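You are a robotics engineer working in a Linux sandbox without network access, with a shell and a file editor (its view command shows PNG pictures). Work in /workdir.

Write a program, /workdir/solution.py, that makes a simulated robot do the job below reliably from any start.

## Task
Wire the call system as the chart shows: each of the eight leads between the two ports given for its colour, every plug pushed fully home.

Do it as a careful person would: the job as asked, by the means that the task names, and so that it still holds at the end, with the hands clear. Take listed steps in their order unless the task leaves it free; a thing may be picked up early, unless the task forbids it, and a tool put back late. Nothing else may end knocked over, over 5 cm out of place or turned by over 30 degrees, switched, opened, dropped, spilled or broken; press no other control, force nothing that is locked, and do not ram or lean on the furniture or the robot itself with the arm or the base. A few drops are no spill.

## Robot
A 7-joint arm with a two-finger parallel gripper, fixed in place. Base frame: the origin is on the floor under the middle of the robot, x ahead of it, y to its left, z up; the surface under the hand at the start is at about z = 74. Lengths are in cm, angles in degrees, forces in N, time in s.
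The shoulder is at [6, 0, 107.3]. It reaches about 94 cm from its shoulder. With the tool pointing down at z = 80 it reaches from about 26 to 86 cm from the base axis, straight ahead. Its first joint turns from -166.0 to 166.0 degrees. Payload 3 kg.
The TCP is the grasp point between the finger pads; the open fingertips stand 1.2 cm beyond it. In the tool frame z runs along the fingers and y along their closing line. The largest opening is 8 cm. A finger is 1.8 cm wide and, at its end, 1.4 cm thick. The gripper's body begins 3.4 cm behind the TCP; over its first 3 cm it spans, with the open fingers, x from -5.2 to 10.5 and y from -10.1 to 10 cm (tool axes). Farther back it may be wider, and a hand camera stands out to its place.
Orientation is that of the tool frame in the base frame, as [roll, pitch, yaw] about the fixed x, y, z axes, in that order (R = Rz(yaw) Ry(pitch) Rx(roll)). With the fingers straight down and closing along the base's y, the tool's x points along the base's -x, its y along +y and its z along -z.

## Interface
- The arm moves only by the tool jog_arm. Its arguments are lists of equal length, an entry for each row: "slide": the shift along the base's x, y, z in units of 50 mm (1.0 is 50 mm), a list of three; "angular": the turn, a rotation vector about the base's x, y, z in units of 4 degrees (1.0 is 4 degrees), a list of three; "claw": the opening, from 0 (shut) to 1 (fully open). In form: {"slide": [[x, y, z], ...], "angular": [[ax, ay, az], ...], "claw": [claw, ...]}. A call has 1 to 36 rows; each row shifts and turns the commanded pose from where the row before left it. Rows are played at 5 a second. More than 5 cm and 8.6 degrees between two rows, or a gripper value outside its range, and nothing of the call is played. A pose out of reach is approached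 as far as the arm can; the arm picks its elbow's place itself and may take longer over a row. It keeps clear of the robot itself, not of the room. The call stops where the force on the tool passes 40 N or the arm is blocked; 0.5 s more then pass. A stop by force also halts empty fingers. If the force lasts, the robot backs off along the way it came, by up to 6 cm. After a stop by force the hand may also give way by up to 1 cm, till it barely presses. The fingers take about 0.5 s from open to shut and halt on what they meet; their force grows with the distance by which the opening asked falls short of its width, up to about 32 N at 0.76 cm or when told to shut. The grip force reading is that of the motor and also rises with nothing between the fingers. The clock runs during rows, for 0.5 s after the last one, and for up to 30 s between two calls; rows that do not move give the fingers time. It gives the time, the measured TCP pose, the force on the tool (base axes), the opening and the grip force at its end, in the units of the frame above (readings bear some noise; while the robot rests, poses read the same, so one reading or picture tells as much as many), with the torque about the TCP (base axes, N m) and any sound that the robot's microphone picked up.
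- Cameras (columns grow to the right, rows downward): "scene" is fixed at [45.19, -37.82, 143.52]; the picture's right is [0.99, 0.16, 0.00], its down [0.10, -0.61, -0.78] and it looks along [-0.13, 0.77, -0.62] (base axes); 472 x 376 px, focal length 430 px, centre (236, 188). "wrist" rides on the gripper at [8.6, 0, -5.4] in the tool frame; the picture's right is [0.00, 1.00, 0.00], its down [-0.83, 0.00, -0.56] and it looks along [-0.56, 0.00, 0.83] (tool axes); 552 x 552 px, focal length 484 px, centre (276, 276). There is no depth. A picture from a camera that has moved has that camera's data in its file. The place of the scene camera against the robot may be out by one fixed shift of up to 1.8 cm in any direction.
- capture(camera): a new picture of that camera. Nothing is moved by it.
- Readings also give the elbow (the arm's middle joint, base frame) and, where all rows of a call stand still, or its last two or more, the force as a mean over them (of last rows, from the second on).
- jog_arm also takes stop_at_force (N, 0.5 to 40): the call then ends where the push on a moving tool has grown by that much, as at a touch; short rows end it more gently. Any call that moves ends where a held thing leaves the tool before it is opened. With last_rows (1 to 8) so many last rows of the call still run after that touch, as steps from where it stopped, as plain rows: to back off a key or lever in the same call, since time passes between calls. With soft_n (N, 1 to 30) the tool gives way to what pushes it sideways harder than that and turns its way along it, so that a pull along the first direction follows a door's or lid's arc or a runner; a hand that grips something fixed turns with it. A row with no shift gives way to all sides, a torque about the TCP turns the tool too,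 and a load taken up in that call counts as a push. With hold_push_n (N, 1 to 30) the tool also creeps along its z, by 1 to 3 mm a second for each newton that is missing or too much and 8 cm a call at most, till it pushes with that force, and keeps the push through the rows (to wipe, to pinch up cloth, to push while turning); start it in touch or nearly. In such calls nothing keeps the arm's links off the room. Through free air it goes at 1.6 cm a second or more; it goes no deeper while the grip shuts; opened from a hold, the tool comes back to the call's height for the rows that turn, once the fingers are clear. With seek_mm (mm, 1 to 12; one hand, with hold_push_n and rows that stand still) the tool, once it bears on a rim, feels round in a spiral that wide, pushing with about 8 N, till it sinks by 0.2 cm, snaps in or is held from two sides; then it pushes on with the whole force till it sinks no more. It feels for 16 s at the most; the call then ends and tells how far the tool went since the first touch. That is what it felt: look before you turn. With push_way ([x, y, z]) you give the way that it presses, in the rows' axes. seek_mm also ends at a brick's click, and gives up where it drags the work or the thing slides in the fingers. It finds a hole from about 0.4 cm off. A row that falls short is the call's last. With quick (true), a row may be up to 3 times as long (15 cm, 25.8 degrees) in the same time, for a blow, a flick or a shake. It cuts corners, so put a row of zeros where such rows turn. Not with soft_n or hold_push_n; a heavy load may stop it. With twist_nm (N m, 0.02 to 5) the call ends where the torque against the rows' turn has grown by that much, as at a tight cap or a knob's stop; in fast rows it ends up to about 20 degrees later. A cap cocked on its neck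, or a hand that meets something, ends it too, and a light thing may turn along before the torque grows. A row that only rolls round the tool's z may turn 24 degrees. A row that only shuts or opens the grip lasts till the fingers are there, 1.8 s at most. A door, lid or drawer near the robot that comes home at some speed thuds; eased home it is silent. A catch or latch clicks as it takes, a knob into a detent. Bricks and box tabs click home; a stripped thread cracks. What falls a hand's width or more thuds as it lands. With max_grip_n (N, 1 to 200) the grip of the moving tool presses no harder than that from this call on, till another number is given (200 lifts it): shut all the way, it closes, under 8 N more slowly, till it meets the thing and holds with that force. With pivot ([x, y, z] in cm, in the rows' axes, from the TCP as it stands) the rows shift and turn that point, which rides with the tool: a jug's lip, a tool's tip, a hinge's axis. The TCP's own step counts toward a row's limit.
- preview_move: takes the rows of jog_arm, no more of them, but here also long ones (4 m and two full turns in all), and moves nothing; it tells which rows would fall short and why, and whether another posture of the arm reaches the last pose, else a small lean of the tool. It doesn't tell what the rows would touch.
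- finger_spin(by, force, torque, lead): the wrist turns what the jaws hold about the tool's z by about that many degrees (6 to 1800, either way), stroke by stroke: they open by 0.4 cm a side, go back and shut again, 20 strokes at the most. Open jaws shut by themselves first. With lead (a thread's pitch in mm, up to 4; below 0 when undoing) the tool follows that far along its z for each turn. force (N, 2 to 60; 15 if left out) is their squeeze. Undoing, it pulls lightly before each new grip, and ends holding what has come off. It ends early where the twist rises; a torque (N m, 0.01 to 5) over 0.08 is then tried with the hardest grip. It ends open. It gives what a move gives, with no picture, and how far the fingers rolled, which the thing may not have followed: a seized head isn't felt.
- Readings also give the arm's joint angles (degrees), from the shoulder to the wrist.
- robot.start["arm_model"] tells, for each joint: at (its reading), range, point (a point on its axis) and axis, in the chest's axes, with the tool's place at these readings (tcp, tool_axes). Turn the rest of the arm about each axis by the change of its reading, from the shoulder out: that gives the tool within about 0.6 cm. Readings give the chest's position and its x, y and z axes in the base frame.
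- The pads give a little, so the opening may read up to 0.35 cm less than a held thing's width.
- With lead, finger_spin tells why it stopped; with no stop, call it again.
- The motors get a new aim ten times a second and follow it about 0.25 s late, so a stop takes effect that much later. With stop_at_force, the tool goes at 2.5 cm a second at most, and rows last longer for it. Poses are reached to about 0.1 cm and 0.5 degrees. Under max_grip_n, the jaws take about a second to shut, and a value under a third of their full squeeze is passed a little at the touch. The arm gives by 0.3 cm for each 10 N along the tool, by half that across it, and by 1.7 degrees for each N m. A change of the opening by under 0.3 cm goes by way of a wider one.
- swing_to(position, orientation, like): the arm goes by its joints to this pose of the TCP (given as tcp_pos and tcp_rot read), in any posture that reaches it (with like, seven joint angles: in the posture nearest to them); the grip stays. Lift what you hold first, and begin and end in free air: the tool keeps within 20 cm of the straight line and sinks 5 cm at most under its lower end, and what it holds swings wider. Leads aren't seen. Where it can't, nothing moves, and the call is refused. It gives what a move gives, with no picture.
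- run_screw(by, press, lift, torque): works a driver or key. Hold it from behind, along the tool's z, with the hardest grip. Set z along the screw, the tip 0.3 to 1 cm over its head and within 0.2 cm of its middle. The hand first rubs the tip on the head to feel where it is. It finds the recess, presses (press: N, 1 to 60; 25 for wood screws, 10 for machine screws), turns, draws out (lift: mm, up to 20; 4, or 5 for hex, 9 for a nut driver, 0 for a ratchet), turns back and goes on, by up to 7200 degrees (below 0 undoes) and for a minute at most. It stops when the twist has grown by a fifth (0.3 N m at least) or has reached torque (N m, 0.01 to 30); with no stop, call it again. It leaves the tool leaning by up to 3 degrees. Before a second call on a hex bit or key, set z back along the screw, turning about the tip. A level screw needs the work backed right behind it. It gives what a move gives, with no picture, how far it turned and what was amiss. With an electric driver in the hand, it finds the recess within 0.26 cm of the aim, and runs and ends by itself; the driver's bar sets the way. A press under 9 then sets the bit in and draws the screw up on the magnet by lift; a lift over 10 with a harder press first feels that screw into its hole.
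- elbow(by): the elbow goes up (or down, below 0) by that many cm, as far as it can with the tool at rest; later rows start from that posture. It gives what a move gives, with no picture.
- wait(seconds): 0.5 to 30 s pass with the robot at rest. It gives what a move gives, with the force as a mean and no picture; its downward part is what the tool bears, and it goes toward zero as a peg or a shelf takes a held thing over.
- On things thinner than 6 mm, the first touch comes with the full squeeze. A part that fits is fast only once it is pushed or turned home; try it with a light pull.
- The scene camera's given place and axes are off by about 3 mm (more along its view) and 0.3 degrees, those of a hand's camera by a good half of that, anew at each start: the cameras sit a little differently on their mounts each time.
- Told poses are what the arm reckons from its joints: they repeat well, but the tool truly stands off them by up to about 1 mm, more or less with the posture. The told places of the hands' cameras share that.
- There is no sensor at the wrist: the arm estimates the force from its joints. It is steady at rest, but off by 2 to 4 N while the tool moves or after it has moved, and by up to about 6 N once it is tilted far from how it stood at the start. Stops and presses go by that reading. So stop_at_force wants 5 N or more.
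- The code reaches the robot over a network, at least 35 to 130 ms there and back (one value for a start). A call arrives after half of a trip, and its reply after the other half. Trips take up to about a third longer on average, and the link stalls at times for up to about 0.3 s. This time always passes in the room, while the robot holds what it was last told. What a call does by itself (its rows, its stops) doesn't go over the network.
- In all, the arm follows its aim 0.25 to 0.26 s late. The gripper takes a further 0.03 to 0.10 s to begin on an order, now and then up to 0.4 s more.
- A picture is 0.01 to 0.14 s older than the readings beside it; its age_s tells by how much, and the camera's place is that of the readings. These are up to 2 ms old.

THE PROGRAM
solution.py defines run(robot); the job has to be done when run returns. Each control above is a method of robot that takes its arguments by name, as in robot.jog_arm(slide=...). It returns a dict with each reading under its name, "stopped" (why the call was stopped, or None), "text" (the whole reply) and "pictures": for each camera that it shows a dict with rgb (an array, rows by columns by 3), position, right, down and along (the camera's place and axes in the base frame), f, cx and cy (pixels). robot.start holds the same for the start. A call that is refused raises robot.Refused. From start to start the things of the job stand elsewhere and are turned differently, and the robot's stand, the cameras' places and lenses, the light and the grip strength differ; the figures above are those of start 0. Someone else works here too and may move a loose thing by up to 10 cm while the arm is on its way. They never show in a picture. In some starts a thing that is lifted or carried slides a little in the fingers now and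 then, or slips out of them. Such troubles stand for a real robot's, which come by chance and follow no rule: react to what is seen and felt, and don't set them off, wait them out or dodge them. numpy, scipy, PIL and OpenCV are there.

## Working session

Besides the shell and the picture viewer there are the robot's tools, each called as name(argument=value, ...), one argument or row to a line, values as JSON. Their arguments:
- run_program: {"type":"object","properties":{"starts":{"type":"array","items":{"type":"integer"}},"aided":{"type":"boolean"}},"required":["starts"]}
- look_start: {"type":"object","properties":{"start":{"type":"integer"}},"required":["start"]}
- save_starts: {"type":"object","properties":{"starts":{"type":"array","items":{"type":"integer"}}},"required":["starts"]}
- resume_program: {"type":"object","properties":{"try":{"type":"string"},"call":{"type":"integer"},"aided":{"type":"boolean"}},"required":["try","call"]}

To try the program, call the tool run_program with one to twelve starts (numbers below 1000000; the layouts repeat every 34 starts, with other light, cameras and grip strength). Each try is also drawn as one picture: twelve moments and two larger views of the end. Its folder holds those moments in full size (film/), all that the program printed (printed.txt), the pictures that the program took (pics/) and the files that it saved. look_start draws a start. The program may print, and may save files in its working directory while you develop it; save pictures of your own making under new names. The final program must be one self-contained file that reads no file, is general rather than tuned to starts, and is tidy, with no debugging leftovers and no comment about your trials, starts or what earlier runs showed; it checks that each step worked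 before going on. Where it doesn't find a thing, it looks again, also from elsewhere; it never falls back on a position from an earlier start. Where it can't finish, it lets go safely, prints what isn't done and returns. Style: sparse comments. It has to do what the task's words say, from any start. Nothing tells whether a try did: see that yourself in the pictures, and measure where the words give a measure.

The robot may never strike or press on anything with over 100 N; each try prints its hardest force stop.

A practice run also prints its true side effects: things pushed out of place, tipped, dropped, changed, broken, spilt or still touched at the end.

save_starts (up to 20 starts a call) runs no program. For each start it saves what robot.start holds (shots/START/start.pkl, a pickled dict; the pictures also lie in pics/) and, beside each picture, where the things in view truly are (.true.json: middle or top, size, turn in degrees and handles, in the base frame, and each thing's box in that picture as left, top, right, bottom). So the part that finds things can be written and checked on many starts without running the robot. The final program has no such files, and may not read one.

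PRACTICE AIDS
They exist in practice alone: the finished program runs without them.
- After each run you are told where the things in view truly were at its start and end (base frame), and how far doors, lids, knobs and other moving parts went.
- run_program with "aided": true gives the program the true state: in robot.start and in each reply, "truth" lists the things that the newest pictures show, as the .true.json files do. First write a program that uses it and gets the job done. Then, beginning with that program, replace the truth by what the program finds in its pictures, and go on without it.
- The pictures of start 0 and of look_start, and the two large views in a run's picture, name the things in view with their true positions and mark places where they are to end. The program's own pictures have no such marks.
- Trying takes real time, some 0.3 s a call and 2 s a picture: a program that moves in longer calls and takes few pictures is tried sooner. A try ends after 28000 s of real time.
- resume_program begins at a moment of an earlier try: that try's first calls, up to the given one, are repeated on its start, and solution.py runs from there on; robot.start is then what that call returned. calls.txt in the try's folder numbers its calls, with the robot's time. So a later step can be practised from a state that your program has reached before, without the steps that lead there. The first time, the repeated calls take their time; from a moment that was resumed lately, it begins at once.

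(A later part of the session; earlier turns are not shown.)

View /workdir/v/a.png

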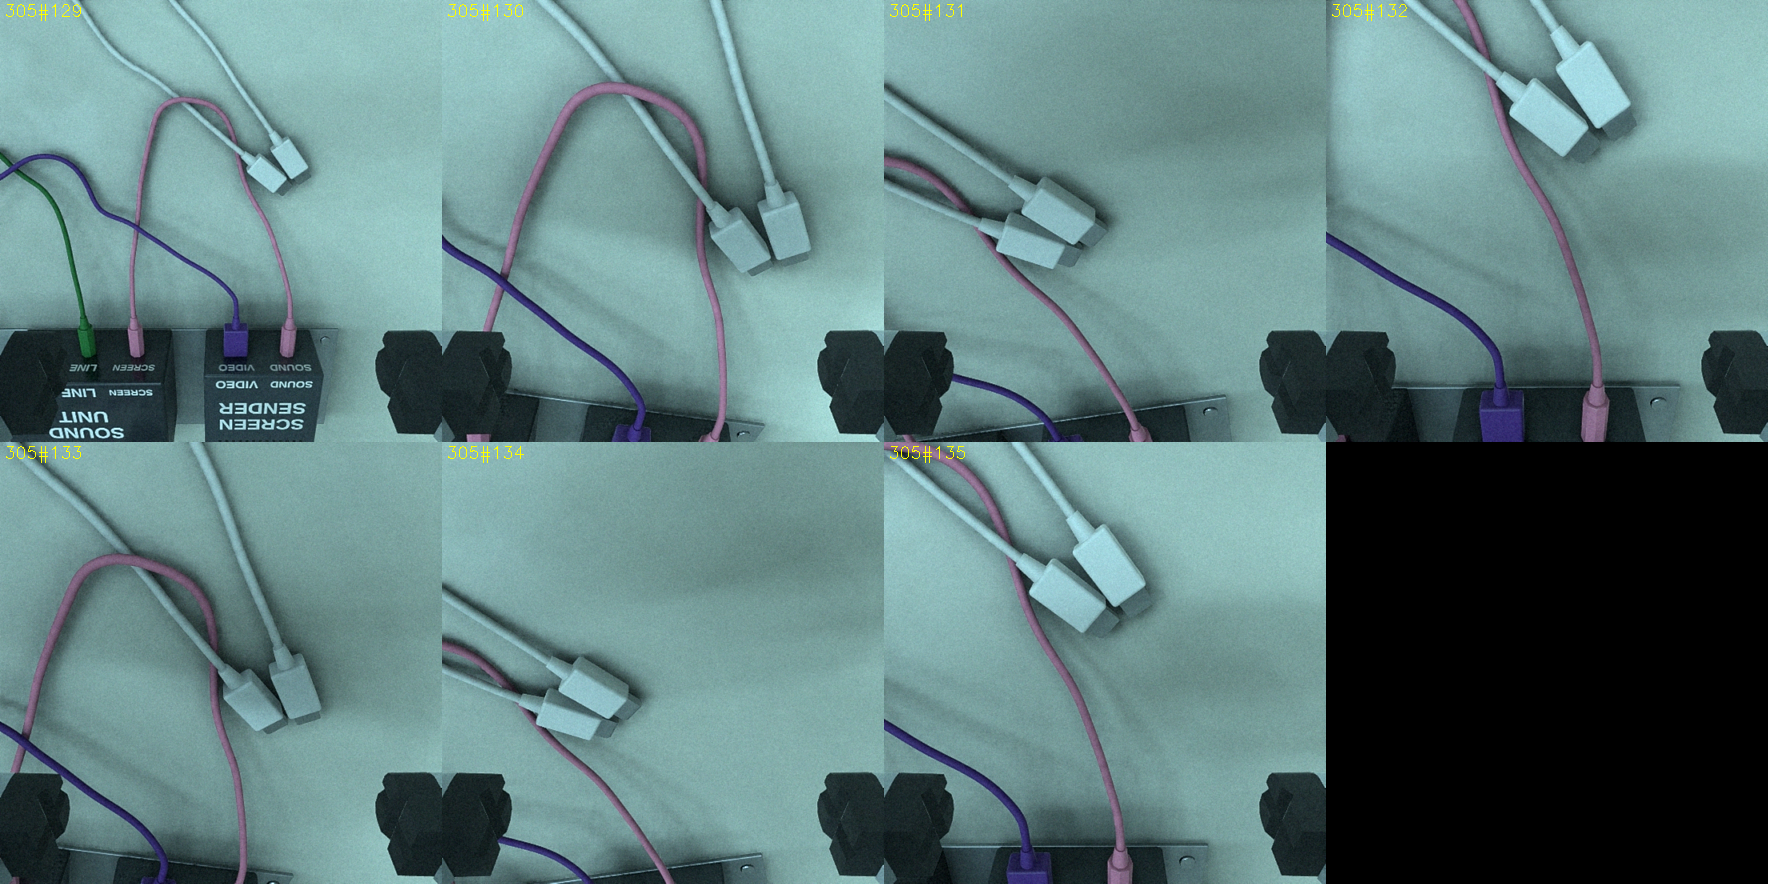

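```bash
cd /workdir && cat src/p4_job.py
```

```text
# ---------------------------------------------------------------- the job

TRAVEL, CLEAR = 10.0, 21.0
MOST_TRIES = 24
# Something to do with the plug that was seen at guess; blocker is the port to free when such moves lead nowhere.
Move = namedtuple('Move', 'cost action is_tow guess blocker')


class Unfinished(Exception):
    pass


def seat(colour, port):
    return Plug(colour, [-kind_of(colour).length / 2, PORTS[port][1], PORT_Z, 0, 0, 0])


def midway(colour):
    return np.mean([PORTS[port][1] for port in CHART[colour]])


def best_order(plugs):
    """The order of the leads in which the finished loops come to lie on the fewest loose plugs."""
    colours, t = ['blue', 'yellow', 'orange', 'red', 'pink', 'purple', 'green', 'white'], np.linspace(0, 1, 60)
    harm = 0.1 * np.tri(len(colours))
    for (i, colour), (j, other) in permutations(enumerate(colours), 2):
        a, b = (PORTS[port][1] for port in CHART[colour])
        depth = np.sqrt((CABLE / 2 - 2.3) ** 2 - ((a - b) / 2) ** 2)
        loop = np.c_[-4 - depth * np.sin(np.pi * t) ** 0.9, a + (b - a) * t * t * (3 - 2 * t)]
        for plug in plugs[other]:
            apart = np.linalg.norm(loop - plug.pos[:2], axis=1).min()
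            harm[i, j] += ramp(apart, 3.5, 1.5) * (1 + ramp(plug.pos[0], -12, -6))
        if plugs[colour] and plugs[other]:
            # A lead with far to go drags along a loose neighbour that is hooked into it.
            y, beside = (np.mean([plug.pos[1] for plug in plugs[c]]) for c in (colour, other))
            harm[i, j] += 5 * ramp(abs(midway(colour) - y), 18, 20) * ramp(abs(beside - y), 17, 15)
    orders = np.array(list(permutations(range(len(colours)))))
    totals = sum(harm[first, later] for first, later in combinations(orders.T, 2))
    return [colours[i] for i in orders[totals.argmin()]]


class Job:
    def __init__(self, robot):
        self.robot, self.arm = robot, Arm(robot)
        self.mount, self.table = np.zeros(6), np.ones(3)
        self.seated, self.last_seen, self.wide, self.mirages, self.order = {}, {}, [], [], list(COLOURS)
        self.planner = Planner(self.arm, self.seated)
        # For each lead: all its tries, its tries and tows since it last got further, and where it was laid down.
        self.tries, self.setbacks, self.tows = (dict.fromkeys(COLOURS, 0) for _ in range(3))
        self.spots = {colour: [] for colour in COLOURS}
        self.lifted, self.pressed, self.askew = set(), [], []

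    # -------- looking

    def stand(self, pos, yaw=0.0, tilt=0.0, pivot=None):
        """The pose with the TCP at pos. Where the arm's reach wants another lean, it is turned about the pivot."""
        pivot = np.array(pos if pivot is None else pivot, float)

        def leaning(lean):
            axes = turn(yaw, lean)
            x, y, z = pivot + axes @ turn(yaw, tilt).T @ (pos - pivot)
            pose = Pose(np.array([x, y, max(z, TRAVEL - 0.5)]), axes)
            return abs(lean - tilt) + 10 * self.arm.cramp(pose) + 500 * (not self.arm.reaches(pose)), pose

        return min(map(leaning, [tilt, *range(-22, 31, 2)]), key=lambda rated: rated[0])[1]

    def viewpoint(self, place, camera, yaw, tilt):
        """The pose for a picture of a place with the camera at this point."""
        return self.stand(camera - turn(yaw, tilt) @ FLIP @ CAMERA_AT, yaw, tilt, (np.array(place) + camera) / 2)

    def straighten(self, swing=False):
        arm = self.arm
        if swing or arm.contorted():
            arm.move(shifted(arm.pose(), max(CLEAR - arm.pose().pos[2], 0) * UP))
            arm.straighten(self.stand([-20, np.clip(arm.pose().pos[1], -35, 35), CLEAR + 6]))
        else:
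            arm.straighten()

    def photo_from(self, pose, rest=1, gap=8):
        if not self.arm.move(pose, gap=gap, rest=rest) and self.arm.frame is not BASE:
            self.straighten(swing=True)
            self.arm.move(pose, rest=rest)
        return self.arm.photo(settled=rest > 1)

    def sight(self, picture):
        sight = Sight(picture, self.arm.frame, self.mount, self.table)
        sight.label = sight.without([seat(colour, port) for port, colour in self.seated.items()])
        return sight

    def nearest_first(self, ys):
        return sorted(ys, reverse=bool(self.arm.pose().pos[1] > 0))

    def overview(self, y, x=-17.0):
        return self.photo_from(self.stand([x, y, 23], tilt=-10))

    def survey(self):
        arm = self.arm
        pictures = [self.robot.start['pictures']['scene']]
        for attempt in range(4):
            if attempt:
                pictures = self.look_round()
            _, frame = find_rack(pictures)
            if frame is None:
                continue
            arm.frame = frame
            arm.move(Pose(np.r_[arm.pose().pos[:2], max(arm.pose().pos[2], 23)], arm.pose().axes))
            wide = [self.overview(y) for y in self.nearest_first([-36, -12, 12, 36])]
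            score, frame = find_rack(wide)
            log('rack', score)  #DBG
            if score > 1.8 and self.measure_rack(frame, attempt):
                sights = [self.sight(picture) for picture in wide]
                for colour in COLOURS:
                    self.last_seen[colour] = self.plugs_in(sights, colour)
                return
        raise Unfinished('the rack was not found')

    def look_round(self):
        self.arm.frame = BASE
        return [self.photo_from(Pose(turn(yaw) @ [45, 0, 0] + (TABLE + 34) * UP, turn(yaw)))
                for yaw in self.nearest_first(range(-75, 76, 30))]

    def measure_rack(self, frame, attempt):
        arm = self.arm
        arm.frame = frame
        stands = [(-8, y, 13, 0) for y in self.nearest_first([(u0 + u1) / 2 for u0, u1, _, _ in UNITS])]
        side = np.sign(stands[-1][1])
        stands += [(-7, side * 6, 12, -side * 28), (-7, -side * 3, 12, side * 28)]
        close = [self.photo_from(self.stand([x, y + 0.7 * attempt, z - attempt], yaw), rest=3)
                 for x, y, z, yaw in stands]
        fingers = [self.photo_from(self.stand([x, y, TRAVEL]), gap=4.8) for x, y in ((-20, 3), (-22, -1), (-19, -4))]
        gap, pads = arm.reply['finger_gap'], find_pads(fingers)
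        for reach in (1.8, 0.4):
            sightings = [(p, found) for p in close if (found := find_ports(View(p, frame, self.mount), reach))]
            if len({name for _, found in sightings for name in found}) < 10:
                return False
            frame, self.mount, misfit = calibrate(frame, sightings, pads, gap)
        arm.frame, self.table = frame, table_colour(close)
        log('calibrated', frame.origin, frame.yaw, self.mount, misfit, pads is not None, arm.offset())  #DBG
        event('rig', frame.origin, frame.yaw, self.mount, self.table)  #DBG
        return misfit < 2

    def open_ports(self, colour):
        return [port for port in CHART[colour] if port not in self.seated]

    def plugs_in(self, sights, colour):
        """The loose plugs of a colour that the sights show, left one first."""
        heights = [0.6, 1.5, 2.4] if len(sights) > 1 else [0.6]
        ys = [sight.pos[1] for sight in sights]
        span = np.clip([min(ys) - 24, max(ys) + 24], 1 - TABLE_END, TABLE_END)
        plugs = find_plugs(sights, colour, (TABLE_FRONT, -0.5), span, heights)
        plugs = [p for p in plugs if sum(np.linalg.norm(p.pos - place) < 1.5 for place in self.mirages) < 2]
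        return sorted(plugs[:len(self.open_ports(colour))], key=lambda p: -p.pos[1])

    def find(self, colour):
        """Looks where the lead was last seen, then along the whole table."""
        wanted, last = len(self.open_ports(colour)), self.last_seen[colour]
        y = np.clip(np.mean([p.pos[1] for p in last] or [midway(colour)]), -42, 42)
        self.wide, plugs = [], []
        self.straighten()
        along = sorted(range(-44, 45, 22), key=lambda u: abs(u - y))
        for u, x in [(y, -17), (y - 10, -23), (y + 10, -21)] + [(u, -23) for u in along]:
            self.wide.append(self.sight(self.overview(np.clip(u, -44, 44), x)))
            plugs = self.plugs_in(self.wide, colour)
            if len(plugs) == wanted and min(p.quality for p in plugs) > 0.65 or plugs and len(self.wide) >= 3:
                break
        self.last_seen[colour] = plugs or last
        log('find', colour, len(self.wide), [(p.pose[:4], p.quality) for p in plugs])  #DBG
        return plugs

    def hook(self, colour):
        """Where a loose lead is woven into another whose ports are too far off to leave them so, or None."""
        lying = {c: np.mean([plug.at(-10)[1] for plug in plugs]) for c, plugs in self.last_seen.items()
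                 if plugs and len(self.open_ports(c)) == 2}
        for other, y in lying.items():
            if abs(y - lying.get(colour, np.inf)) < 16 and abs(midway(other) - midway(colour)) > 0.7 * CABLE:
                sight = self.sight(self.overview(np.clip((y + lying[colour]) / 2, -44, 44), -27))
                if (place := weave(sight, (colour, other))) is not None:
                    return place
        return None

    def look_at(self, place):
        x, y, _ = place
        side = 1 if self.arm.pose().pos[1] > y else -1
        stands = [self.viewpoint(place, [x - 10, y + s * 6, 15], -s * 14, 0) for s in (side, -side)]
        stands.append(self.viewpoint(place, [x - 3.5, y, 16.5], 0, -8))
        return [self.sight(self.photo_from(pose)) for pose in stands]

    def inspect(self, guess):
        """Looks at a plug from three sides. Gives its pose, or None, and the sights."""
        sights = self.look_at(guess.pos)
        plugs = plugs_round(sights, guess.colour, guess.pos, 4)
        if guess.pos[2] == PORT_Z:
            plugs += [p for p in [fit_plug(sights, guess, np.array([1, 0.1, 0.1, 2, 2, 2]))] if p.quality > 0.4]
        if not plugs:
            log('not seen close')  #DBG
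            self.mirages.append(guess.pos)
            return None, sights
        plug = max(plugs, key=lambda p: p.quality - 0.2 * np.linalg.norm(p.pos[:2] - guess.pos[:2]))
        log('inspect', plug.colour, plug.pose, plug.quality, truth_near(self, plug.colour, plug.pos))  #DBG
        event('inspect', plug.colour, plug.pose, plug.quality, list(self.seated.items()))  #DBG
        if plug.pos[2] < plug.kind.height / 2 + 0.15 and abs(plug.pitch) < 7:
            plug = Plug(plug.colour, [*plug.pos[:2], plug.kind.height / 2, plug.yaw, 0, plug.roll], plug.quality)
        return plug, sights

    def obstacles(self, sights, plug, middle):
        """All that lies round a place, but for this plug, as balls."""
        balls = clutter(sights, middle, [plug])
        thick = balls[(balls[:, 3] > 0.33) & (np.linalg.norm(balls[:, :2] - middle[:2], axis=1) < 6), 4]
        others = [p for i, colour in enumerate(COLOURS) if np.sum(thick == i) > 60 and self.open_ports(colour)
                  for p in plugs_round(sights, colour, middle, 7) if np.linalg.norm(p.pos - plug.pos) > 0.9]
        balls = clutter(sights, middle, [plug] + [p for p in others if p.quality > 0.6]) if others else balls
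        within = (abs((balls[:, :3] - plug.pos) @ plug.axes) < np.array(plug.kind[:3]) / 2).all(1)
        return np.concatenate([balls[~within]] + [p.shell() for p in others]
                              + [seat(colour, port).shell(2.6) for port, colour in self.seated.items()])

    def free_spot(self, colour, port, axes, heading, behind, height, depth):
        """The hand's pose that leaves a plug in the open; the plug is so far ahead of the hand, along that heading."""
        start, earlier = self.arm.pose().pos, self.spots[colour]
        x, y = np.meshgrid(np.arange(TABLE_FRONT, 0, 0.25), np.arange(-50, 50, 0.25), indexing='ij')
        floor = np.stack([x, y, 0 * x + 0.5], -1)
        labels = np.array([s.sample(s.label, floor, HIDDEN, cv2.INTER_NEAREST) for s in self.wide])
        own = (labels == COLOURS.index(colour)).any(0)
        foreign = np.where((labels == HIDDEN).all(0), 0.25, (labels < EMPTY).any(0) & ~own)
        busy, ahead = blur(foreign + 0.5 * own, 7), behind * turn(heading)[:2, 0]
        cost = (15 * busy + 5 * np.roll(busy, (4 * ahead).round().astype(int), (0, 1)) + 0.03 * abs(x + 12)
                + 0.015 * abs(y - PORTS[port][1]) + 0.02 * abs(y - start[1])
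                + sum(1.5 * np.exp(-((x - u) ** 2 + (y - v) ** 2) / 25) for u, v, _ in earlier))
        anchors = [seat(colour, name).at(-2.6) for name in CHART[colour] if name in self.seated]
        cost += 0.25 * np.clip(x + depth + 3 * len(anchors), 0, None)
        cost += sum(0.3 * np.clip(7 - (y - anchor[1]) * np.sign(heading), 0, None) for anchor in anchors)
        if start[2] < 5:
            # Dragged low, the fingers should pull rather than push, and not catch a lead, least of all a plugged one.
            fixed = np.isin(labels, [COLOURS.index(c) for c in self.seated.values()]).any(0)
            traps = blur(foreign + fixed * np.where(own, 0.7, 2.5), 2)
            way = np.stack([x, y]) - (ahead + start[:2])[:, None, None]
            origin = (start[:2] - [x[0, 0], y[0, 0]])[:, None, None]
            crossed = np.mean([map_coordinates(traps, 4 * (origin + t * way), order=0)
                               for t in np.linspace(0.2, 1.1, 25)], 0)
            cost += (crossed + 0.03) * np.hypot(*way) + 0.2 * np.clip(way[0] + 2 + behind / 2, 0, None)
        cost[(x < ahead[0] - 29) | (x > -8)] = np.inf
        x, y, cost = x[::4, ::4].ravel(), y[::4, ::4].ravel(), cost[::4, ::4].ravel()
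        for i in np.argsort(cost)[:np.isfinite(cost).sum()]:
            pose = Pose(np.r_[[x[i], y[i]] - ahead, height], axes)
            if (all(np.linalg.norm(pose.pos - a) + behind < CABLE - 6 for a in anchors) and self.arm.reaches(pose, 3)
                    and self.arm.cramp(shifted(pose, back=4)) < 1 and self.planner.allows(shifted(pose, [1, 0, 0]), 3)):
                log('spot', x[i], y[i], 'hand', pose.pos, angles(axes), cost[i])  #DBG
                return pose
        return Pose(np.r_[start[:2], height], self.arm.pose().axes)

    # -------- handling

    def leans(self, port):
        """Leans of the hand with which it can reach into this port."""
        at = np.array([-1.2, PORTS[port][1], PORT_Z + 1])
        least = next((lean for lean in range(6, 25, 2) if self.arm.reaches(Pose(at, turn(0, lean)), 1.2)), 24)
        return [least, least + 7, least + 14]

    def let_go(self, gap):
        """Opens the fingers and rises, toward the rack, so that a loop round them goes slack and falls off."""
        arm = self.arm
        arm.grip(gap)
        for attempt in range(6):
            clear = shifted(arm.pose(), back=np.clip(TRAVEL - arm.pose().pos[2], 0, 2.8))
            x, y, z = clear.pos
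            ahead = np.clip(-7 - x, 0, 7)
            rise = [self.stand([x + ahead, y, height], *angles(clear.axes)) for height in (min(z + 7, CLEAR), CLEAR)]
            if arm.feel(clear, *rise, force=8):
                return
            if not arm.reply['stopped'] and arm.pose().pos[2] > 7:
                return self.straighten(swing=True)
< truncated lines 270-362 >
..._n=16, push_way=arm.frame.axes[:, 0].tolist())
            arm.take_stock()
            log('pressed', arm.pose().pos, arm.reply['contact_force'], arm.reply['stopped'])  #DBG
            self.let_go(kind_of(self.seated[port]).width + 1.1)

    def pull_out(self, colour, port):
        """Takes a plug out of its port again and lays it well back. True if that was done."""
        arm, kind = self.arm, kind_of(colour)
        log('PULL OUT', port)  #DBG
        self.wide = [self.sight(self.overview(np.clip(PORTS[port][1] + y, -44, 44), -21)) for y in (-10, 10)]
        hold = self.take_seated(port)
        if hold is None:
            return False
        del self.seated[port]
        arm.feel(shifted(arm.pose(), [-kind.tip - 1.5, 0, 0]), force=35, step=0.3)
        log('pulled', arm.heard('pop'), arm.pose().pos, arm.reply['finger_gap'])  #DBG
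        arm.heard('pop')
        arm.feel(shifted(arm.pose(), [-4, 0, 2]), force=8)
        if len(self.open_ports(colour)) == 2:
            self.lift_out(colour, port, 0, hold.detail)
        height = hold.pose.pos[2] - PORT_Z + kind.height / 2 + 0.3
        place = self.lay_down(colour, port, 0, hold.detail, 0.5, height, kind.width + 1.1, depth=18)
        self.last_seen[colour].append(Plug(colour, [*place, 0, 0, 0]))
        self.order.sort(key=lambda other: other == colour)
        return True

    def push_home(self, home, kind):
        """With the tip before its port, feels for the hole and pushes till the plug snaps in."""
        arm = self.arm
        arm.heard('snap')
        arm.jog([np.zeros(6)] * 4, hold_push_n=16, seek_mm=4, push_way=arm.frame.axes[:, 0].tolist())
        arm.take_stock()
        snapped = arm.heard('snap')
        log('insert', snapped, home.pos - arm.pose().pos, (arm.reply['stopped'] or '')[18:50])  #DBG
        for _ in range(2):
            if not snapped and home.pos[0] - arm.pose().pos[0] < kind.tip - 0.1:
                arm.move(shifted(arm.aim_in_frame(), [0.5, 0, 0]), step=0.25, rest=1)
                snapped = arm.heard('snap')
                log('  push', snapped, home.pos - arm.pose().pos, arm.reply['contact_force'])  #DBG
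        arm.take_stock()
        return snapped

    def way_out(self, plug, hold, balls):
        """Poses that draw a held plug from under what lies on its nose, and off the rack."""
        length, width, height, tip, _ = plug.kind
        nose, aside = length / 2 + tip, (hold.entry.pos - hold.hover.pos) @ plug.axes[:, 1]
        x, y, z = ((balls[:, :3] - plug.pos) @ plug.axes).T
        over = x[(x > 0) & (x < nose) & (abs(y - aside) < width / 2 + 0.2) & (z > height / 2 - 0.2)]
        back = max(nose + 0.5 - over.min() if len(over) > 10 else 0, plug.at(nose)[0] + 1, 0)
        drawn = shifted(self.arm.pose(), -back * turn(plug.yaw)[:, 0])
        return [drawn, shifted(drawn, aside * plug.axes[:, 1] + 1.2 * UP)]

    def way_clear(self, plug, hook, lean):
        """Poses that lift a lead till it hangs free of the one hooked into it, and lay it back on top."""
        x, y = np.clip(plug.at(plug.kind.length)[0], -18, -10), plug.pos[1]
        over, top = (max(hook[0] + 4, -21), hook[1]), CABLE + 13
        way = [(*over, 22), (*over, top), (x, y, top), (x, y, top - 10), (x - 9, y, 27), (x - 11, y, 14)]
        return [self.stand(point, 0, lean) for point in way]

    def flatten(self, plug, hold):
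        """Turns flat a plug that is caught by two corners, by pressing it on the table in a light grip."""
        arm = self.arm
        log('diagonal', arm.reply['finger_gap'])  #DBG
        arm.grip(hold.gap)
        arm.feel(shifted(hold.pose, 0.4 * UP))
        arm.grip(0, force=3)
        log('light', arm.reply['finger_gap'])  #DBG
        arm.feel(shifted(hold.pose, -0.3 * UP), force=9, step=0.15, rest=1)
        log('pressed', arm.reply['finger_gap'], arm.pose().pos - hold.pose.pos, arm.reply['contact_force'])  #DBG
        arm.grip(0)
        log('flattened', arm.reply['finger_gap'])  #DBG
        return Plug(plug.colour, [*plug.pos[:2], max(plug.pos[2] - 0.3, plug.kind.height / 2), plug.yaw, plug.pitch, 0])

    def carry(self, way, home, kind, all_the_way):
        """Lifts a plug over the other leads to its port's lane, or on to the port; after a snag, by a lower way."""
        arm, (x, y, _) = self.arm, way[-1].pos
        lifted = Pose(np.array([x - 1.5, y, min(7 + 0.25 * abs(home.pos[1] - y), 13.5)]), way[-1].axes)
        lifted = shifted(lifted, [arm.cramp(lifted), 0, 0])
        across = Pose(np.array([np.clip(lifted.pos[0], -13, -8), home.pos[1], max(lifted.pos[2], 8)]), home.axes)
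        ready = shifted(home, [-kind.tip - 1.5, 0, 1])
        approach = [shifted(home, [-4.5, 0, 3.5]), ready] if all_the_way else []
        if arm.feel(*way, lifted, across, *approach, rest=2, force=10):
            return True
        if not all_the_way or arm.reply['finger_gap'] < kind.width - 0.25:
            return False
        (x, y, _), axes = arm.pose()
        low = shifted(home, [-6, 0, 1.3])
        log('LOW WAY')  #DBG
        return arm.feel(Pose(np.array([min(x, low.pos[0]), y, low.pos[2]]), axes), low, ready, rest=2, force=10)

    def plug_in(self, plug, hold, port, balls, hook):
        """Takes a plug to its port. If it doesn't go in, gives the place where it was left."""
        arm, kind, lean = self.arm, plug.kind, hold.detail
        if not self.take(hold, kind.height - 0.17, kind.width + (0.3 if kind.outline[1] else 0.1)):
            return plug.pos
        if arm.reply['finger_gap'] > kind.width + 0.06:
            plug = self.flatten(plug, hold)
        # The fingers turn the plug into line and centre it. One that isn't flat is only laid down before its port.
        (pos, axes), thickness = arm.pose(), arm.reply['finger_gap']
        held, flat = (plug.pos - pos) @ axes * [1, 0, 1], -0.17 < thickness - kind.width < 0.1
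        home = Pose(seat(plug.colour, port).pos - turn(0, lean) @ held, turn(0, lean))
        way = self.way_out(plug, hold, balls) + ([] if hook is None else self.way_clear(plug, hook, lean))
        if hook is not None: log('UNHOOK', hook)  #DBG
        carried = thickness > 0.8 and self.carry(way, home, kind, flat)
        arm.photo()  #DBG
        log_held(self, plug.colour, held)  #DBG
        if arm.reply['finger_gap'] < (kind.width if flat else kind.height) - 0.25:
            log('LOST')  #DBG
            self.let_go(hold.gap)
            return arm.pose().pos
        if carried and flat:
            arm.move(shifted(home, [-kind.tip - 0.8, 0, 0]), shifted(home, [-kind.tip - 0.5, 0, 0]), step=1, rest=1)
            if self.push_home(home, kind):
                self.seated[port] = plug.colour
                log('SEATED', port, len(self.seated))  #DBG
                self.let_go(kind.width + 1.1)
                return None
            arm.photo()  #DBG
            clear = shifted(arm.pose(), [-kind.tip - 1.5, 0, 0])
            arm.move(clear, shifted(clear, [-2, 0, 3.5]), step=0.8)
        height = home.pos[2] - PORT_Z + kind.height / 2 + (0.3 if flat else 1.6)
        return self.lay_down(plug.colour, port, 0, lean, 0.5, height, kind.width + 1.1)

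    def pair_up(self, colour, plugs):
        """The plugs with their ports, in the order in which to take them."""
        ports = self.open_ports(colour)
        if len(plugs) < len(ports):
            nearest = [(p, min(ports, key=lambda port: abs(PORTS[port][1] - p.pos[1]))) for p in plugs]
            return nearest + [(seat(colour, port), port) for port in ports]

        def risk(pair):
            """The other plug should stay well off the rack, and not get the cable hung or carried over it."""
            (plug, port), other = pair, next((p for p in plugs if p is not pair[0]), pair[0])
            y = PORTS[port][1]
            beyond = (y - other.pos[1]) * np.sign(other.pos[1] - plug.pos[1])
            return other.pos[0] + 0.06 * abs(y - plug.pos[1]) + 2 * ramp(beyond, -4, -2) + 3 * ramp(beyond, 0, 4)

        return sorted(zip(plugs, ports), key=risk)

    def blocker(self, plug, balls):
        """The port to free for a hemmed-in plug: its twin's at first, later that of the lead which holds it down."""
        near = balls[np.linalg.norm(balls[:, :2] - plug.pos[:2], axis=1) < 2.2, 4]
        blame = {colour: np.sum(near == i) for i, colour in enumerate(COLOURS)}
        blame[plug.colour] = 30 if plug.colour in self.lifted and plug.pos[0] < -6 else np.inf
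        return max((port for port, colour in self.seated.items() if blame[colour] >= 30), default=None,
                   key=lambda port: (blame[self.seated[port]], -abs(PORTS[port][1] - plug.pos[1])))

    def options(self, colour):
        """What may be done with the loose plugs of a lead."""
        found, moves, pairs = [], [], self.pair_up(colour, self.find(colour))
        hook = self.hook(colour)
        for guess, port in pairs:
            plug, sights = self.inspect(guess)
            if plug is None or any(np.linalg.norm(plug.pos - other.pos) < 0.9 for other, *_ in found):
                continue
            balls = self.obstacles(sights, plug, plug.pos)
            hold = self.planner.grip(plug, balls, self.leans(port))
            log_grip(plug, hold)  #DBG
            # A plug near the rack is hard to get away once its twin is in.
            delay = sum(ramp(other.pos[0], -6, -4) for other, *_ in found)
            found.append((plug, port, sights, delay))
            action = partial(self.plug_in, plug, hold, port, balls, hook)
            moves.append(Move(hold.cost + delay, action, False, guess, self.blocker(plug, balls)))
            if hold.cost < 0.8:
                break
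        for (plug, port, sights, delay), direct in zip(found, list(moves)):
            if min(move.cost for move in moves) > 1.0:
                hold = self.plan_tow(plug, sights)
                cost = hold.cost + delay + 0.3 + 0.25 * self.tows[colour]
                moves.append(direct._replace(cost=cost, action=partial(self.tow, plug, hold, port), is_tow=True))
        return moves

    def advance(self, colour):
        """Tries to seat one more plug of this lead, or else to get one into the open. False if nothing was tried."""
        limit = 1.2 + 0.4 * self.setbacks[colour]
        self.tries[colour] += 1
        self.setbacks[colour] += 1
        twin = next((port for port in CHART[colour] if port in self.seated), None)
        move = min(self.options(colour), key=lambda move: move.cost, default=Move(np.inf, None, True, None, twin))
        towed_enough = move.is_tow and self.tows[colour] >= (2 if move.blocker == twin else 3)
        if move.blocker and (towed_enough or move.cost > limit and self.setbacks[colour] > 2):
            if self.pull_out(self.seated[move.blocker], move.blocker):
                self.setbacks[colour] = 1
            self.tows[colour] = 0
        elif move.cost > limit:
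            return False
        else:
            place = move.action()
            others = [p for p in self.last_seen[colour] if p is not move.guess]
            self.last_seen[colour] = others + ([] if place is None else [Plug(colour, [*place, 0, 0, 0])])
            if place is None:
                self.tows[colour] = self.setbacks[colour] = 0
        if self.arm.heard('pop'):
            self.check_seats()
        return True

    def seatings(self):
        """For each plug that isn't seen to be home: how far its rear end is off its place, or None if it is out."""
        bare = [box_corners((-3, -0.25), (y - 1.6, y + 1.6), (PORT_Z + 0.5,)) for _, y in PORTS.values()]

        @cache
        def look(x, y):
            pose = self.viewpoint([-1.4, y, PORT_Z], [x, y, PORT_Z + 13], 0, -10)
            return Sight(self.photo_from(pose), self.arm.frame, self.mount, self.table, bare)

        self.straighten()
        faults = {}
        for y, port in self.nearest_first([(PORTS[port][1], port) for port in self.seated]):
            home, mark = seat(self.seated[port], port), y // 5 * 5
            for stands in ([(-3.4, mark), (-3.4, mark + 5)], [(-4.5, y - 3), (-4.5, y + 3)]):
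                plug = fit_plug([look(*stand) for stand in stands], home, np.array([1, 0.3, 0.3, 10, 10, 3]))
                off = plug.at(-plug.kind.length / 2) - home.at(-plug.kind.length / 2)
                log('seat', port, off, plug.pose[3:5], plug.quality, truth_near(self, home.colour, home.pos))  #DBG
                if plug.quality > 0.55 and np.linalg.norm(np.minimum(off, [0, 9, 9]) / [0.25, 0.22, 0.34]) < 1:
                    break
            else:
                faults[port] = off if plug.quality > 0.45 and off[0] > -0.8 and np.hypot(*off[1:]) < 1.2 else None
        return faults

    def check_seats(self):
        """Strikes off the plugs that are out, and presses in those that are askew. True if neither was needed."""
        faults = self.seatings()
        self.askew = [port for port, off in faults.items() if off is not None]
        to_press = [port for port in self.askew if self.pressed.count(port) < 2]
        for port in set(faults) - set(self.askew):
            log('UNSEATED', port)  #DBG
            colour = self.seated.pop(port)
            self.last_seen[colour].append(seat(colour, port))
        for port in to_press:
            self.press_home(port, faults[port])
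        return len(faults) == len(self.askew) and not to_press

    def work_on(self, colour):
        for _ in range(8):
            if not (self.open_ports(colour) and self.advance(colour)):
                return

    def wire(self):
        self.order = best_order(self.last_seen)
        log('order', self.order)  #DBG
        for _ in range(8):
            while waiting := [c for c in self.order if self.open_ports(c) and self.tries[c] < MOST_TRIES]:
                for colour in waiting:
                    self.work_on(colour)
            if self.check_seats():
                break
        for y in self.nearest_first([-30, 0, 30]):  #DBG
            self.overview(y)  #DBG

    def retire(self):
        """Sets down what the hand may still have, and takes it clear."""
        arm = self.arm
        if arm.frame is BASE:
            return
        if arm.gap == 0:
            x, y, _ = arm.pose().pos
            arm.feel(Pose(np.array([min(x, -7), y, 2.2]), arm.pose().axes), force=6)
        if arm.pose().pos[2] < TRAVEL - 1 or arm.gap == 0:
            self.let_go(3)
        arm.move(self.stand([-17, np.clip(arm.pose().pos[1], -35, 35), 25]))


def run(robot):
    job = Job(robot)
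    try:
        job.survey()
        job.wire()
    except Exception as trouble:
        log(traceback.format_exc())  #DBG
        print('Stopped:', trouble)
    job.retire()
    missing = [f'{colour} plug in {port}' for colour in CHART for port in job.open_ports(colour)]
    print('Not done: ' + ', '.join(missing) if missing else 'All eight leads are plugged in.')
    if job.askew:
        print('Pressed home, but still a little askew:', ', '.join(job.askew))
```

```bash
cd /workdir && cat src/p3_arm.py lr.py src/dev.py mkexp.py exp.py
```

```text
# ---------------------------------------------------------------- the arm and its hand

FLIP = np.diag([-1.0, 1.0, -1.0])
FINGERTIP, PAD, FINGER = 1.2, 0.9, 1.4
FLANGE, WRIST_OFFSET, STRETCH = 21.0, 8.8, 71.9
# A hand pose has its axes x ahead (away from the camera), y along the closing line and z up the fingers.
Pose = namedtuple('Pose', 'pos axes')


def angles(axes):
    """Yaw and lean of a hand."""
    return np.degrees([np.arctan2(axes[1, 0], axes[0, 0]), np.arcsin(axes[2, 0])])


def shifted(pose, shift=(0, 0, 0), back=0.0):
    """The pose moved by a shift, and drawn back along its fingers."""
    return Pose(pose.pos + shift + back * pose.axes[:, 2], pose.axes)


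class Arm:
    def __init__(self, robot):
        self.robot, self.reply, self.frame = robot, robot.start, BASE
        self.shoulder = np.array(robot.start['chest position']) + robot.start['arm_model']['point'][0]
        self.wrist_range = robot.start['arm_model']['range'][-1]
        self.gap, self.offsets, self.sounds = robot.start['finger_gap'], [], set()
        self.take_stock()

    def told(self):
        return Pose(np.array(self.reply['tcp_pos'], float),
                    Rotation.from_euler('xyz', self.reply['tcp_rot'], degrees=True).as_matrix() @ FLIP)

    def take_stock(self):
        self.aim = self.told()

    def offset(self):
        """How far the TCP, as the hand camera's place gives it, stands off its reading."""
        return np.mean(self.offsets, 0) if self.offsets else np.zeros(3)

    def aim_in_frame(self):
        return self.pose(self.aim)

    def pose(self, told=None):
        pos, axes = told or self.told()
        return Pose(self.frame.from_base(pos + self.offset()), self.frame.axes.T @ axes)

    def wrist(self, pose):
        """The wrist seen from the shoulder: how far out, how far up the fingers, and its twist."""
        axes = self.frame.axes @ pose.axes
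        x, y, z = (self.frame.to_base(pose.pos) - self.shoulder + FLANGE * axes[:, 2]) @ axes
        return np.hypot(x, y) - WRIST_OFFSET, z, np.degrees(np.arctan2(y, x))

    def reaches(self, pose, margin=1.5):
        out, up, twist = self.wrist(pose)
        return (14 < np.hypot(out, up) < STRETCH - margin and abs(twist) < 135
                and self.wrist_range[0] + 10 < twist < self.wrist_range[1] - 10)

    def cramp(self, pose):
        """By how many cm a pose is too near the robot for a plain posture of the arm."""
        out, up, _ = self.wrist(pose)
        return max(23 - np.hypot(out, up), 0) + 0.7 * max(-up - out, 0)

    def call(self, control, **arguments):
        reply = control(**arguments)
        self.sounds |= {sound for sound in ('snap', 'pop') if sound in str(reply.get('heard'))}
        return reply

    def jog(self, rows, **options):
        self.reply = self.call(self.robot.jog_arm, slide=[(r[:3] / 5).tolist() for r in rows],
                               angular=[(r[3:] / 4).tolist() for r in rows],
                               claw=[float(min(self.gap / 8, 1))] * len(rows), **options)
        log_move(self, options)  #DBG
        return not self.reply['stopped'] and 'out of reach' not in self.reply['text']

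    def move(self, *poses, gap=None, step=3.5, rest=0, **options):
        """Goes through the poses at step cm a row. False if it was stopped on the way."""
        self.gap = self.gap if gap is None else gap
        rows = []
        for pose in poses:
            pos, axes = self.frame.to_base(pose.pos) - self.offset(), self.frame.axes @ pose.axes
            change = np.r_[pos - self.aim.pos, Rotation.from_matrix(axes @ self.aim.axes.T).as_rotvec(degrees=True)]
            count = int(max(np.linalg.norm(change[:3]) / step, np.linalg.norm(change[3:]) / 7)) + 1
            rows += [change / count] * count
            self.aim = Pose(pos, axes)
        rows += [np.zeros(6)] * rest
        done = all(self.jog(rows[i:i + 36], **options) for i in range(0, len(rows), 36))
        if not done or rest > 1:
            self.take_stock()
        return done

    def feel(self, *poses, force=12, step=0.5, **options):
        """Moves slowly, and stops at a touch or a tug."""
        return self.move(*poses, step=step, stop_at_force=force, **options)

    def contorted(self):
        return max(abs(self.reply['joint angles'][i]) for i in (2, 4)) > 75

    def straighten(self, pose=None):
        """Raises the elbow, or swings to a pose in the arm's plain posture."""
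        try:
            if pose is None:
                self.reply = self.call(self.robot.elbow, by=20)
            else:
                pos, axes = self.frame.to_base(pose.pos), self.frame.axes @ pose.axes
                like = [np.degrees(np.arctan2(*(pos - self.shoulder)[1::-1])), 0, 0, 120, 0, 60, self.wrist(pose)[2]]
                orientation = Rotation.from_matrix(axes @ FLIP).as_euler('xyz', degrees=True)
                self.reply = self.call(self.robot.swing_to, position=pos.tolist(), orientation=orientation.tolist(),
                                       like=[float(a) for a in like])
                log('SWING', self.reply['joint angles'])  #DBG
        except self.robot.Refused:
            return
        self.take_stock()

    def heard(self, sound):
        """Whether that sound was heard since it was last asked for."""
        heard, self.sounds = sound in self.sounds, self.sounds - {sound}
        return heard

    def grip(self, gap, force=200):
        """Opens or shuts the fingers where they are, and gives the opening reached."""
        self.gap = gap
        self.jog([np.zeros(6)] * 2, max_grip_n=force)
        return self.reply['finger_gap']

    def photo(self, settled=False):
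        reply = self.call(self.robot.capture, camera='wrist')
        picture = reply['pictures']['wrist']
        if settled:
            pos, axes = self.told()
            self.offsets.append(np.array(picture['position']) - pos - axes @ FLIP @ CAMERA_AT)
        log_photo(reply)  #DBG
        return picture


def underside(gap):
    """Points on the lower side of the hand: body, the box ahead of it, camera and fingers."""
    def patch(xs, ys, z):
        return [(x, y, z) for x in np.linspace(*xs, 3) for y in np.linspace(*ys, int((ys[1] - ys[0]) / 1.5) + 2)]

    outer = gap / 2 + FINGER
    return np.array(patch((-2.3, 2.3), (-10.2, 10.2), 3.4) + patch((2.3, 5.4), (-1.7, 1.7), 4.5)
                    + patch((-10.5, -2.3), (-2.5, 2.5), 4.7) + patch((-1, 1), (-outer, outer), -FINGERTIP)
                    + patch((-1.1, 1.1), (-outer - 1.3, outer + 1.3), 2.3))


def lowest(axes):
    """How far the fingertips reach below the TCP."""
    return FINGERTIP * axes[2, 2] + PAD * abs(axes[2, 0])


def hindrance(pose, gap, balls, swept=np.inf, margin=0.0):
    """Roughly the length of cable in the fingers' way; what is above the height swept gets pushed aside."""
    x, y, z = ((balls[:, :3] - pose.pos) @ pose.axes).T
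    radius, y = balls[:, 3] + margin, abs(y)
    level = ramp(z + radius + FINGERTIP, 0.0, 0.25) * ramp(PAD + radius - abs(x), -0.2, 0.1)
    outer = gap / 2 + FINGER + 0.7 * np.clip(z - 0.7, 0, 1.8)
    under = level * ramp(y + radius - gap / 2, -0.15, 0.1) * ramp(outer + radius - y, -0.15, 0.1)
    between = level * ramp(gap / 2 + 0.8 - y, 0, 0.8)
    stays = 1 - 0.92 * ramp(balls[:, 2] - swept, -0.3, 0.1)
    solid = np.where(balls[:, 4] == SOLID, 30, 12 * (balls[:, 3] > 0.33) * stays)
    return np.sum(stays * np.maximum(0.6 * under, 2 * between) + solid * np.maximum(under, between)) / 45


# ---------------------------------------------------------------- choosing a hold

# The shut fingers come down at entry, slide over to hover, open to gap, and sink to pose.
Hold = namedtuple('Hold', 'cost pose gap hover entry detail')
NO_HOLD = Hold(np.inf, *[None] * 5)


class Planner:
    def __init__(self, arm, seated):
        self.arm, self.seated, self.failures = arm, seated, []

    def allows(self, pose, gap):
        """Whether the hand gets there, and keeps off the units and their plugs on its way down."""
        points = pose.pos + underside(gap) @ pose.axes.T
        x, y, z = np.concatenate([points + back * pose.axes[:, 2] for back in (0, 2.5, 5)]).T
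        boxes = [(-0.45, u0 - 1.2, u1 + 1.2, height + 0.3) for u0, u1, _, height in UNITS] + [(-1.3, -47, 47, 0.7)]
        boxes += [(-4.3, PORTS[name][1] - 1.5, PORTS[name][1] + 1.5, PORT_Z + 0.85) for name in self.seated]
        return self.arm.reaches(pose, 1.0) and not any(
            ((x > front) & (y > y0) & (y < y1) & (z < top)).any() for front, y0, y1, top in boxes)

    def way_in(self, hover, balls):
        """The cost and the pose of the best place near hover for the shut fingers to come down."""
        solid, best = balls[balls[:, 4] == SOLID], (np.inf, None)
        cables = balls[(balls[:, 4] != SOLID) & (balls[:, 2] > hover.pos[2] - FINGERTIP - 0.4)]
        for reach, way in [(0, 0), *product(np.arange(0.7, 4.3, 0.7), range(0, 360, 30))]:
            if 0.08 * reach < best[0]:
                shift = reach * turn(way)[:, 0]
                entry = shifted(hover, shift)
                cost = (0.08 * reach + hindrance(entry, 0.3, cables, margin=0.2) + hindrance(entry, 0.3, solid)
                        + hindrance(shifted(hover, shift / 2), 0.3, solid))
                if cost < best[0] and self.allows(entry, 0.3):
                    best = (cost, entry)
        return best

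    def choose(self, options, balls):
        """The best of the options: each has a cost, pose, gap, the height to slide in at, and a detail."""
        rated = []
        for cost, pose, gap, level, detail in options:
            near = balls[np.linalg.norm(balls[:, :2] - pose.pos[:2], axis=1) < gap / 2 + 3.5]
            cost += sum(0.7 * np.exp(-np.sum((pose.pos - place) ** 2)) for place in self.failures)
            cost += 0.1 * (self.arm.cramp(pose) + self.arm.cramp(shifted(pose, back=4.5)))
            rated.append((cost + hindrance(pose, gap, near, level), pose, gap, level, detail))
        allowed = (option for option in sorted(rated, key=lambda option: option[0]) if self.allows(*option[1:3]))
        best = NO_HOLD
        for cost, pose, gap, level, detail in islice(allowed, 25):
            if cost < best.cost:
                hover = shifted(pose, back=(level + lowest(pose.axes) - pose.pos[2]) / pose.axes[2, 2])
                more, entry = self.way_in(hover, balls)
                best = Hold(cost + more, pose, gap, hover, entry, detail) if cost + more < best.cost else best
        return best

    def grip(self, plug, balls, leans):
        """A hold on a plug's sides. Its detail is the lean that the hand has once the plug is level."""
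        kind, options = plug.kind, []
        roll = np.radians(plug.roll if kind.outline[1] else 0)
        width = max(kind.width * abs(np.cos(roll)) + kind.height * abs(np.sin(roll)) - 0.1, kind.width)
        level = plug.outlines()[0][:, 2].max() + 0.15
        skews = (0, 12, -12, 22, -22, 32, -32, np.clip(-wrap(plug.yaw), -32, 32))
        alongs, highs, rooms = (-0.35, 0.05, -0.75, -1.15), (0.28, 0.52, 0.14), (0.5, 0.28, 0.8)
        for lean, skew, along, high, room in product(leans, skews, alongs, highs, rooms):
            bite = kind.height / 2 - high - np.tan(np.radians(lean)) * max(-0.25 - along, 0)
            if -15 < lean + plug.pitch < 23 and (abs(skew) < 25 or along < 0) and (high > 0.2 or bite < 0.3):
                cost = (0.012 * (lean - leans[0]) + (skew / 45) ** 2 + 0.5 * (along + 0.35) ** 2
                        + 0.4 * abs(high - 0.28) + 0.5 * abs(room - 0.5) + 0.3 * np.sin(roll) ** 2
                        + ramp(bite, 0.05, -0.25))
                axes, middle = turn(plug.yaw + skew, lean + plug.pitch), plug.at(along)
                rise = max(middle[2] - kind.height / 2, 0) + high + lowest(axes) - middle[2]
                slant = np.radians(abs(skew))
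                options.append((cost, Pose(middle + axes[:, 2] * rise / axes[2, 2], axes),
                                width / np.cos(slant) + 2 * PAD * np.tan(slant) + 2 * room, level, lean))
        return self.choose(options, balls)

    def pinch(self, plug, line, seen, penalty, balls, middle):
        """A hold on a plug's cable near middle. Its detail is the cable's heading and the length up to the plug."""
        apart = (balls[:, None, :3] - line) * [1, 1, 0.45]
        own = np.linalg.norm(apart, axis=2).min(1) < np.where(balls[:, 4] == COLOURS.index(plug.colour), 0.55, 0.15)
        options = []
        for i in range(len(line) - 2):
            doubtful = seen[:i + 3].mean() < 0.5 or seen[max(i - 1, 0):i + 2].min() < 0.3
            if doubtful or np.linalg.norm(line[i] - middle) > 4:
                continue
            stretch = line[max(i - 2, 0):i + 3]
            heading = np.degrees(np.arctan2(*(stretch[0] - stretch[-1])[1::-1]))
            skews = (0, 20, -20, 40, -40, 55, -55, np.clip(-heading, -55, 55))
            levels = sorted({max(line[i, 2] - below, 0.08) for below in (1.4, 0.65)})
            for flip, skew, tilt, room, level in product((0, 180), skews, (0, 9, 18, -9), (0.5, 0.3), levels):
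                cost = (0.035 * i + flip / 500 + (skew / 90) ** 2 + 0.008 * abs(tilt) + 0.5 - room + 0.5 * (1 - seen[i])
                        + 0.6 * (level - levels[0]) + penalty[i])
                axes = turn(heading + flip + skew, tilt)
                rise = level + lowest(axes) - line[i, 2]
                pose = Pose(line[i] + axes[:, 2] * rise / axes[2, 2] + axes[:, 0] * tilt / 45, axes)
                gap = 2 * (abs((stretch - pose.pos) @ axes[:, 1]).max() + 0.25 + room)
                options.append((cost, pose, gap, line[i, 2] + 0.7, (heading, plug.kind.length / 2 + BOOT + i / 2)))
        return self.choose(options, np.r_[balls[~own], plug.shell(0)])


import glob,pickle,sys,numpy as np,cv2
from geo import load
from mont import mont
class Run:
    def __init__(s,d):
        s.d=d if d.startswith('runs') else glob.glob('runs/'+d)[0]
        s.fs=sorted(glob.glob(s.d+'/pics/*wrist.png'),key=lambda f:int(f.split('/')[-1].split('_')[0]))[1:]
        s.ev=pickle.load(open(s.d+'/events.pkl','rb')) if glob.glob(s.d+'/events.pkl') else []
    def pic(s,i): return load(s.fs[i])
    def img(s,i,g=1.4): return (cv2.imread(s.fs[i])*g).clip(0,255).astype(np.uint8)
    def sight(s,i):
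        import sol
        o,yaw,m,tb=[e for e in s.ev if e[0]=='rig'][-1][2]
        return sol.Sight(s.pic(i),sol.Frame(o[0],o[1],yaw,o[2]),m,tb)
if __name__=='__main__':
    ims=[];lab=[]
    for a in sys.argv[3:]:
        d,idx=a.split(':'); r=Run(d)
        for i in idx.split(','): ims.append(r.img(int(i))); lab.append(r.d.split('start')[1]+'#'+i)
    mont(ims,int(sys.argv[1]),float(sys.argv[2]),'v/a.png',lab)


import pickle, traceback, time
EVENTS, STATE = [], dict(photos=0, time=0, truth=[])
def fmt(x):
    if isinstance(x, np.ndarray): return '[' + ' '.join('%.2f' % v for v in x.ravel()) + ']'
    if isinstance(x, (float, np.floating)): return '%.2f' % x
    if isinstance(x, (list, tuple)): return '(' + ' '.join(map(fmt, x)) + ')'
    return str(x)
def log(*a):
    with open('log.txt', 'a') as f: f.write('%.0f #%d ' % (STATE['time'], STATE['photos'] - 1) + ' '.join(map(fmt, a)) + '\n')
def event(name, *a):
    EVENTS.append((name, STATE['photos'] - 1, a)); pickle.dump(EVENTS, open('events.pkl', 'wb'))
def log_move(arm, options):
    r = arm.reply; STATE['time'] = r['time']
    if 'out of reach' in r['text']: log('  !reach', arm.pose().pos)
    if (r['stopped'] and 'seek_mm' not in options) or (r.get('heard') and 'snap' not in str(r['heard'])):
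        log('  !move', arm.pose().pos, r.get('heard'), r['contact_force'], r['stopped'])
def log_photo(reply):
    STATE['photos'] += 1; STATE['truth'] = reply.get('truth', [])
    if reply.get('heard'): log('  !heard', reply['heard'])
def truths(job, colour):
    fr = job.arm.frame
    return [(fr.from_base(t['centre']), wrap(t['yaw'] + 90 - fr.yaw), t['tilt']) for t in STATE['truth'] if t['name'].startswith(colour + ' plug')]
def truth_near(job, colour, pos):
    t = truths(job, colour)
    return ('truth', min(t, key=lambda t: np.linalg.norm(t[0] - pos))) if t else ''
def log_held(job, colour, held):
    pos, axes = job.arm.pose(); t = truth_near(job, colour, pos)
    log('held', held, job.arm.reply['finger_gap'], *(['true in hand', (t[1][0] - pos) @ axes, t[1][1:]] if t else []))
def plain(h): return None if h.pose is None else (h.cost, tuple(h.pose), h.gap, tuple(h.hover), tuple(h.entry), h.detail)
def log_pinch(plug, p, line, seen, middle):
    event('pinch', plug.colour, plug.pose, line, seen, plain(p), middle)
    log('pinch', p.cost, *([p.pose.pos, angles(p.pose.axes), 'gap', p.gap, 'head/behind', p.detail, 'entry', (p.entry.pos - p.hover.pos)[:2]] if p.pose else [seen]))
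def log_grip(plug, grip):
    event('grip', plain(grip))
    if grip.pose is None: log('grip none'); return
    log('grip', grip.cost, 'rel', (grip.pose.pos - plug.pos) @ plug.axes, 'skew', wrap(angles(grip.pose.axes)[0] - plug.yaw), 'gap', grip.gap, 'lean', grip.detail, 'entry', (grip.entry.pos - grip.hover.pos)[:2])
_run = run
def run(robot):
    try: _run(robot)
    except Exception:
        log(traceback.format_exc()); print(traceback.format_exc()[-200:])
# python3 mkexp.py RUN TIME [exp.py] : builds solution.py = dev build + restore() + experiment; prints the call to resume at
import sys,re,pickle,subprocess,numpy as np
run,t=sys.argv[1],float(sys.argv[2]); exp=sys.argv[3] if len(sys.argv)>3 else 'exp.py'
subprocess.run(['python3','build.py','dev','sol.py'])
from sol import CHART
ev=pickle.load(open('runs/%s/events.pkl'%run,'rb')); o,yaw,m,tb=[e for e in ev if e[0]=='rig'][-1][2]
seated={}; own={p:c for c in CHART for p in CHART[c]}
for l in open('runs/%s/log.txt'%run):
    w=l.split()
    if not w[0].isdigit(): continue
    if 'calibrated' in l: off=list(map(float,re.findall(r'\[([^\]]+)\]',l)[-1].split()))
    if float(w[0])<=t:
        if ' SEATED ' in l: p=' '.join(w[3:-1]); seated[p]=own[p]
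        if ' UNSEATED ' in l: seated.pop(' '.join(w[3:]),None)
        if ' PULL OUT ' in l: seated.pop(' '.join(w[4:]),None)
call=[l.split() for l in open('runs/%s/calls.txt'%run) if float(l.split()[1])<=t][-1]
txt=open('sol.py').read()+f'''
def restore(robot):
    job = Job(robot); arm = job.arm
    arm.frame, job.mount, job.table = Frame({o[0]}, {o[1]}, {yaw}, {o[2]}), np.array({m.tolist()}), np.array({tb.tolist()})
    arm.offsets = [np.array({off})]; job.seated.update({seated!r}); job.last_seen = {{c: [] for c in COLOURS}}
    event('rig', arm.frame.origin, arm.frame.yaw, job.mount, job.table)
    log('calibrated', arm.offset())
    for i, p in enumerate(job.seated): log('SEATED', p, i + 1)
    return job
def _run(robot): experiment(restore(robot))
'''+open(exp).read()
open('solution.py','w').write(txt); print(call,len(seated))
def experiment(job):
    for _ in range(3):
        job.work_on('green')
    job.overview(10, -23)
```

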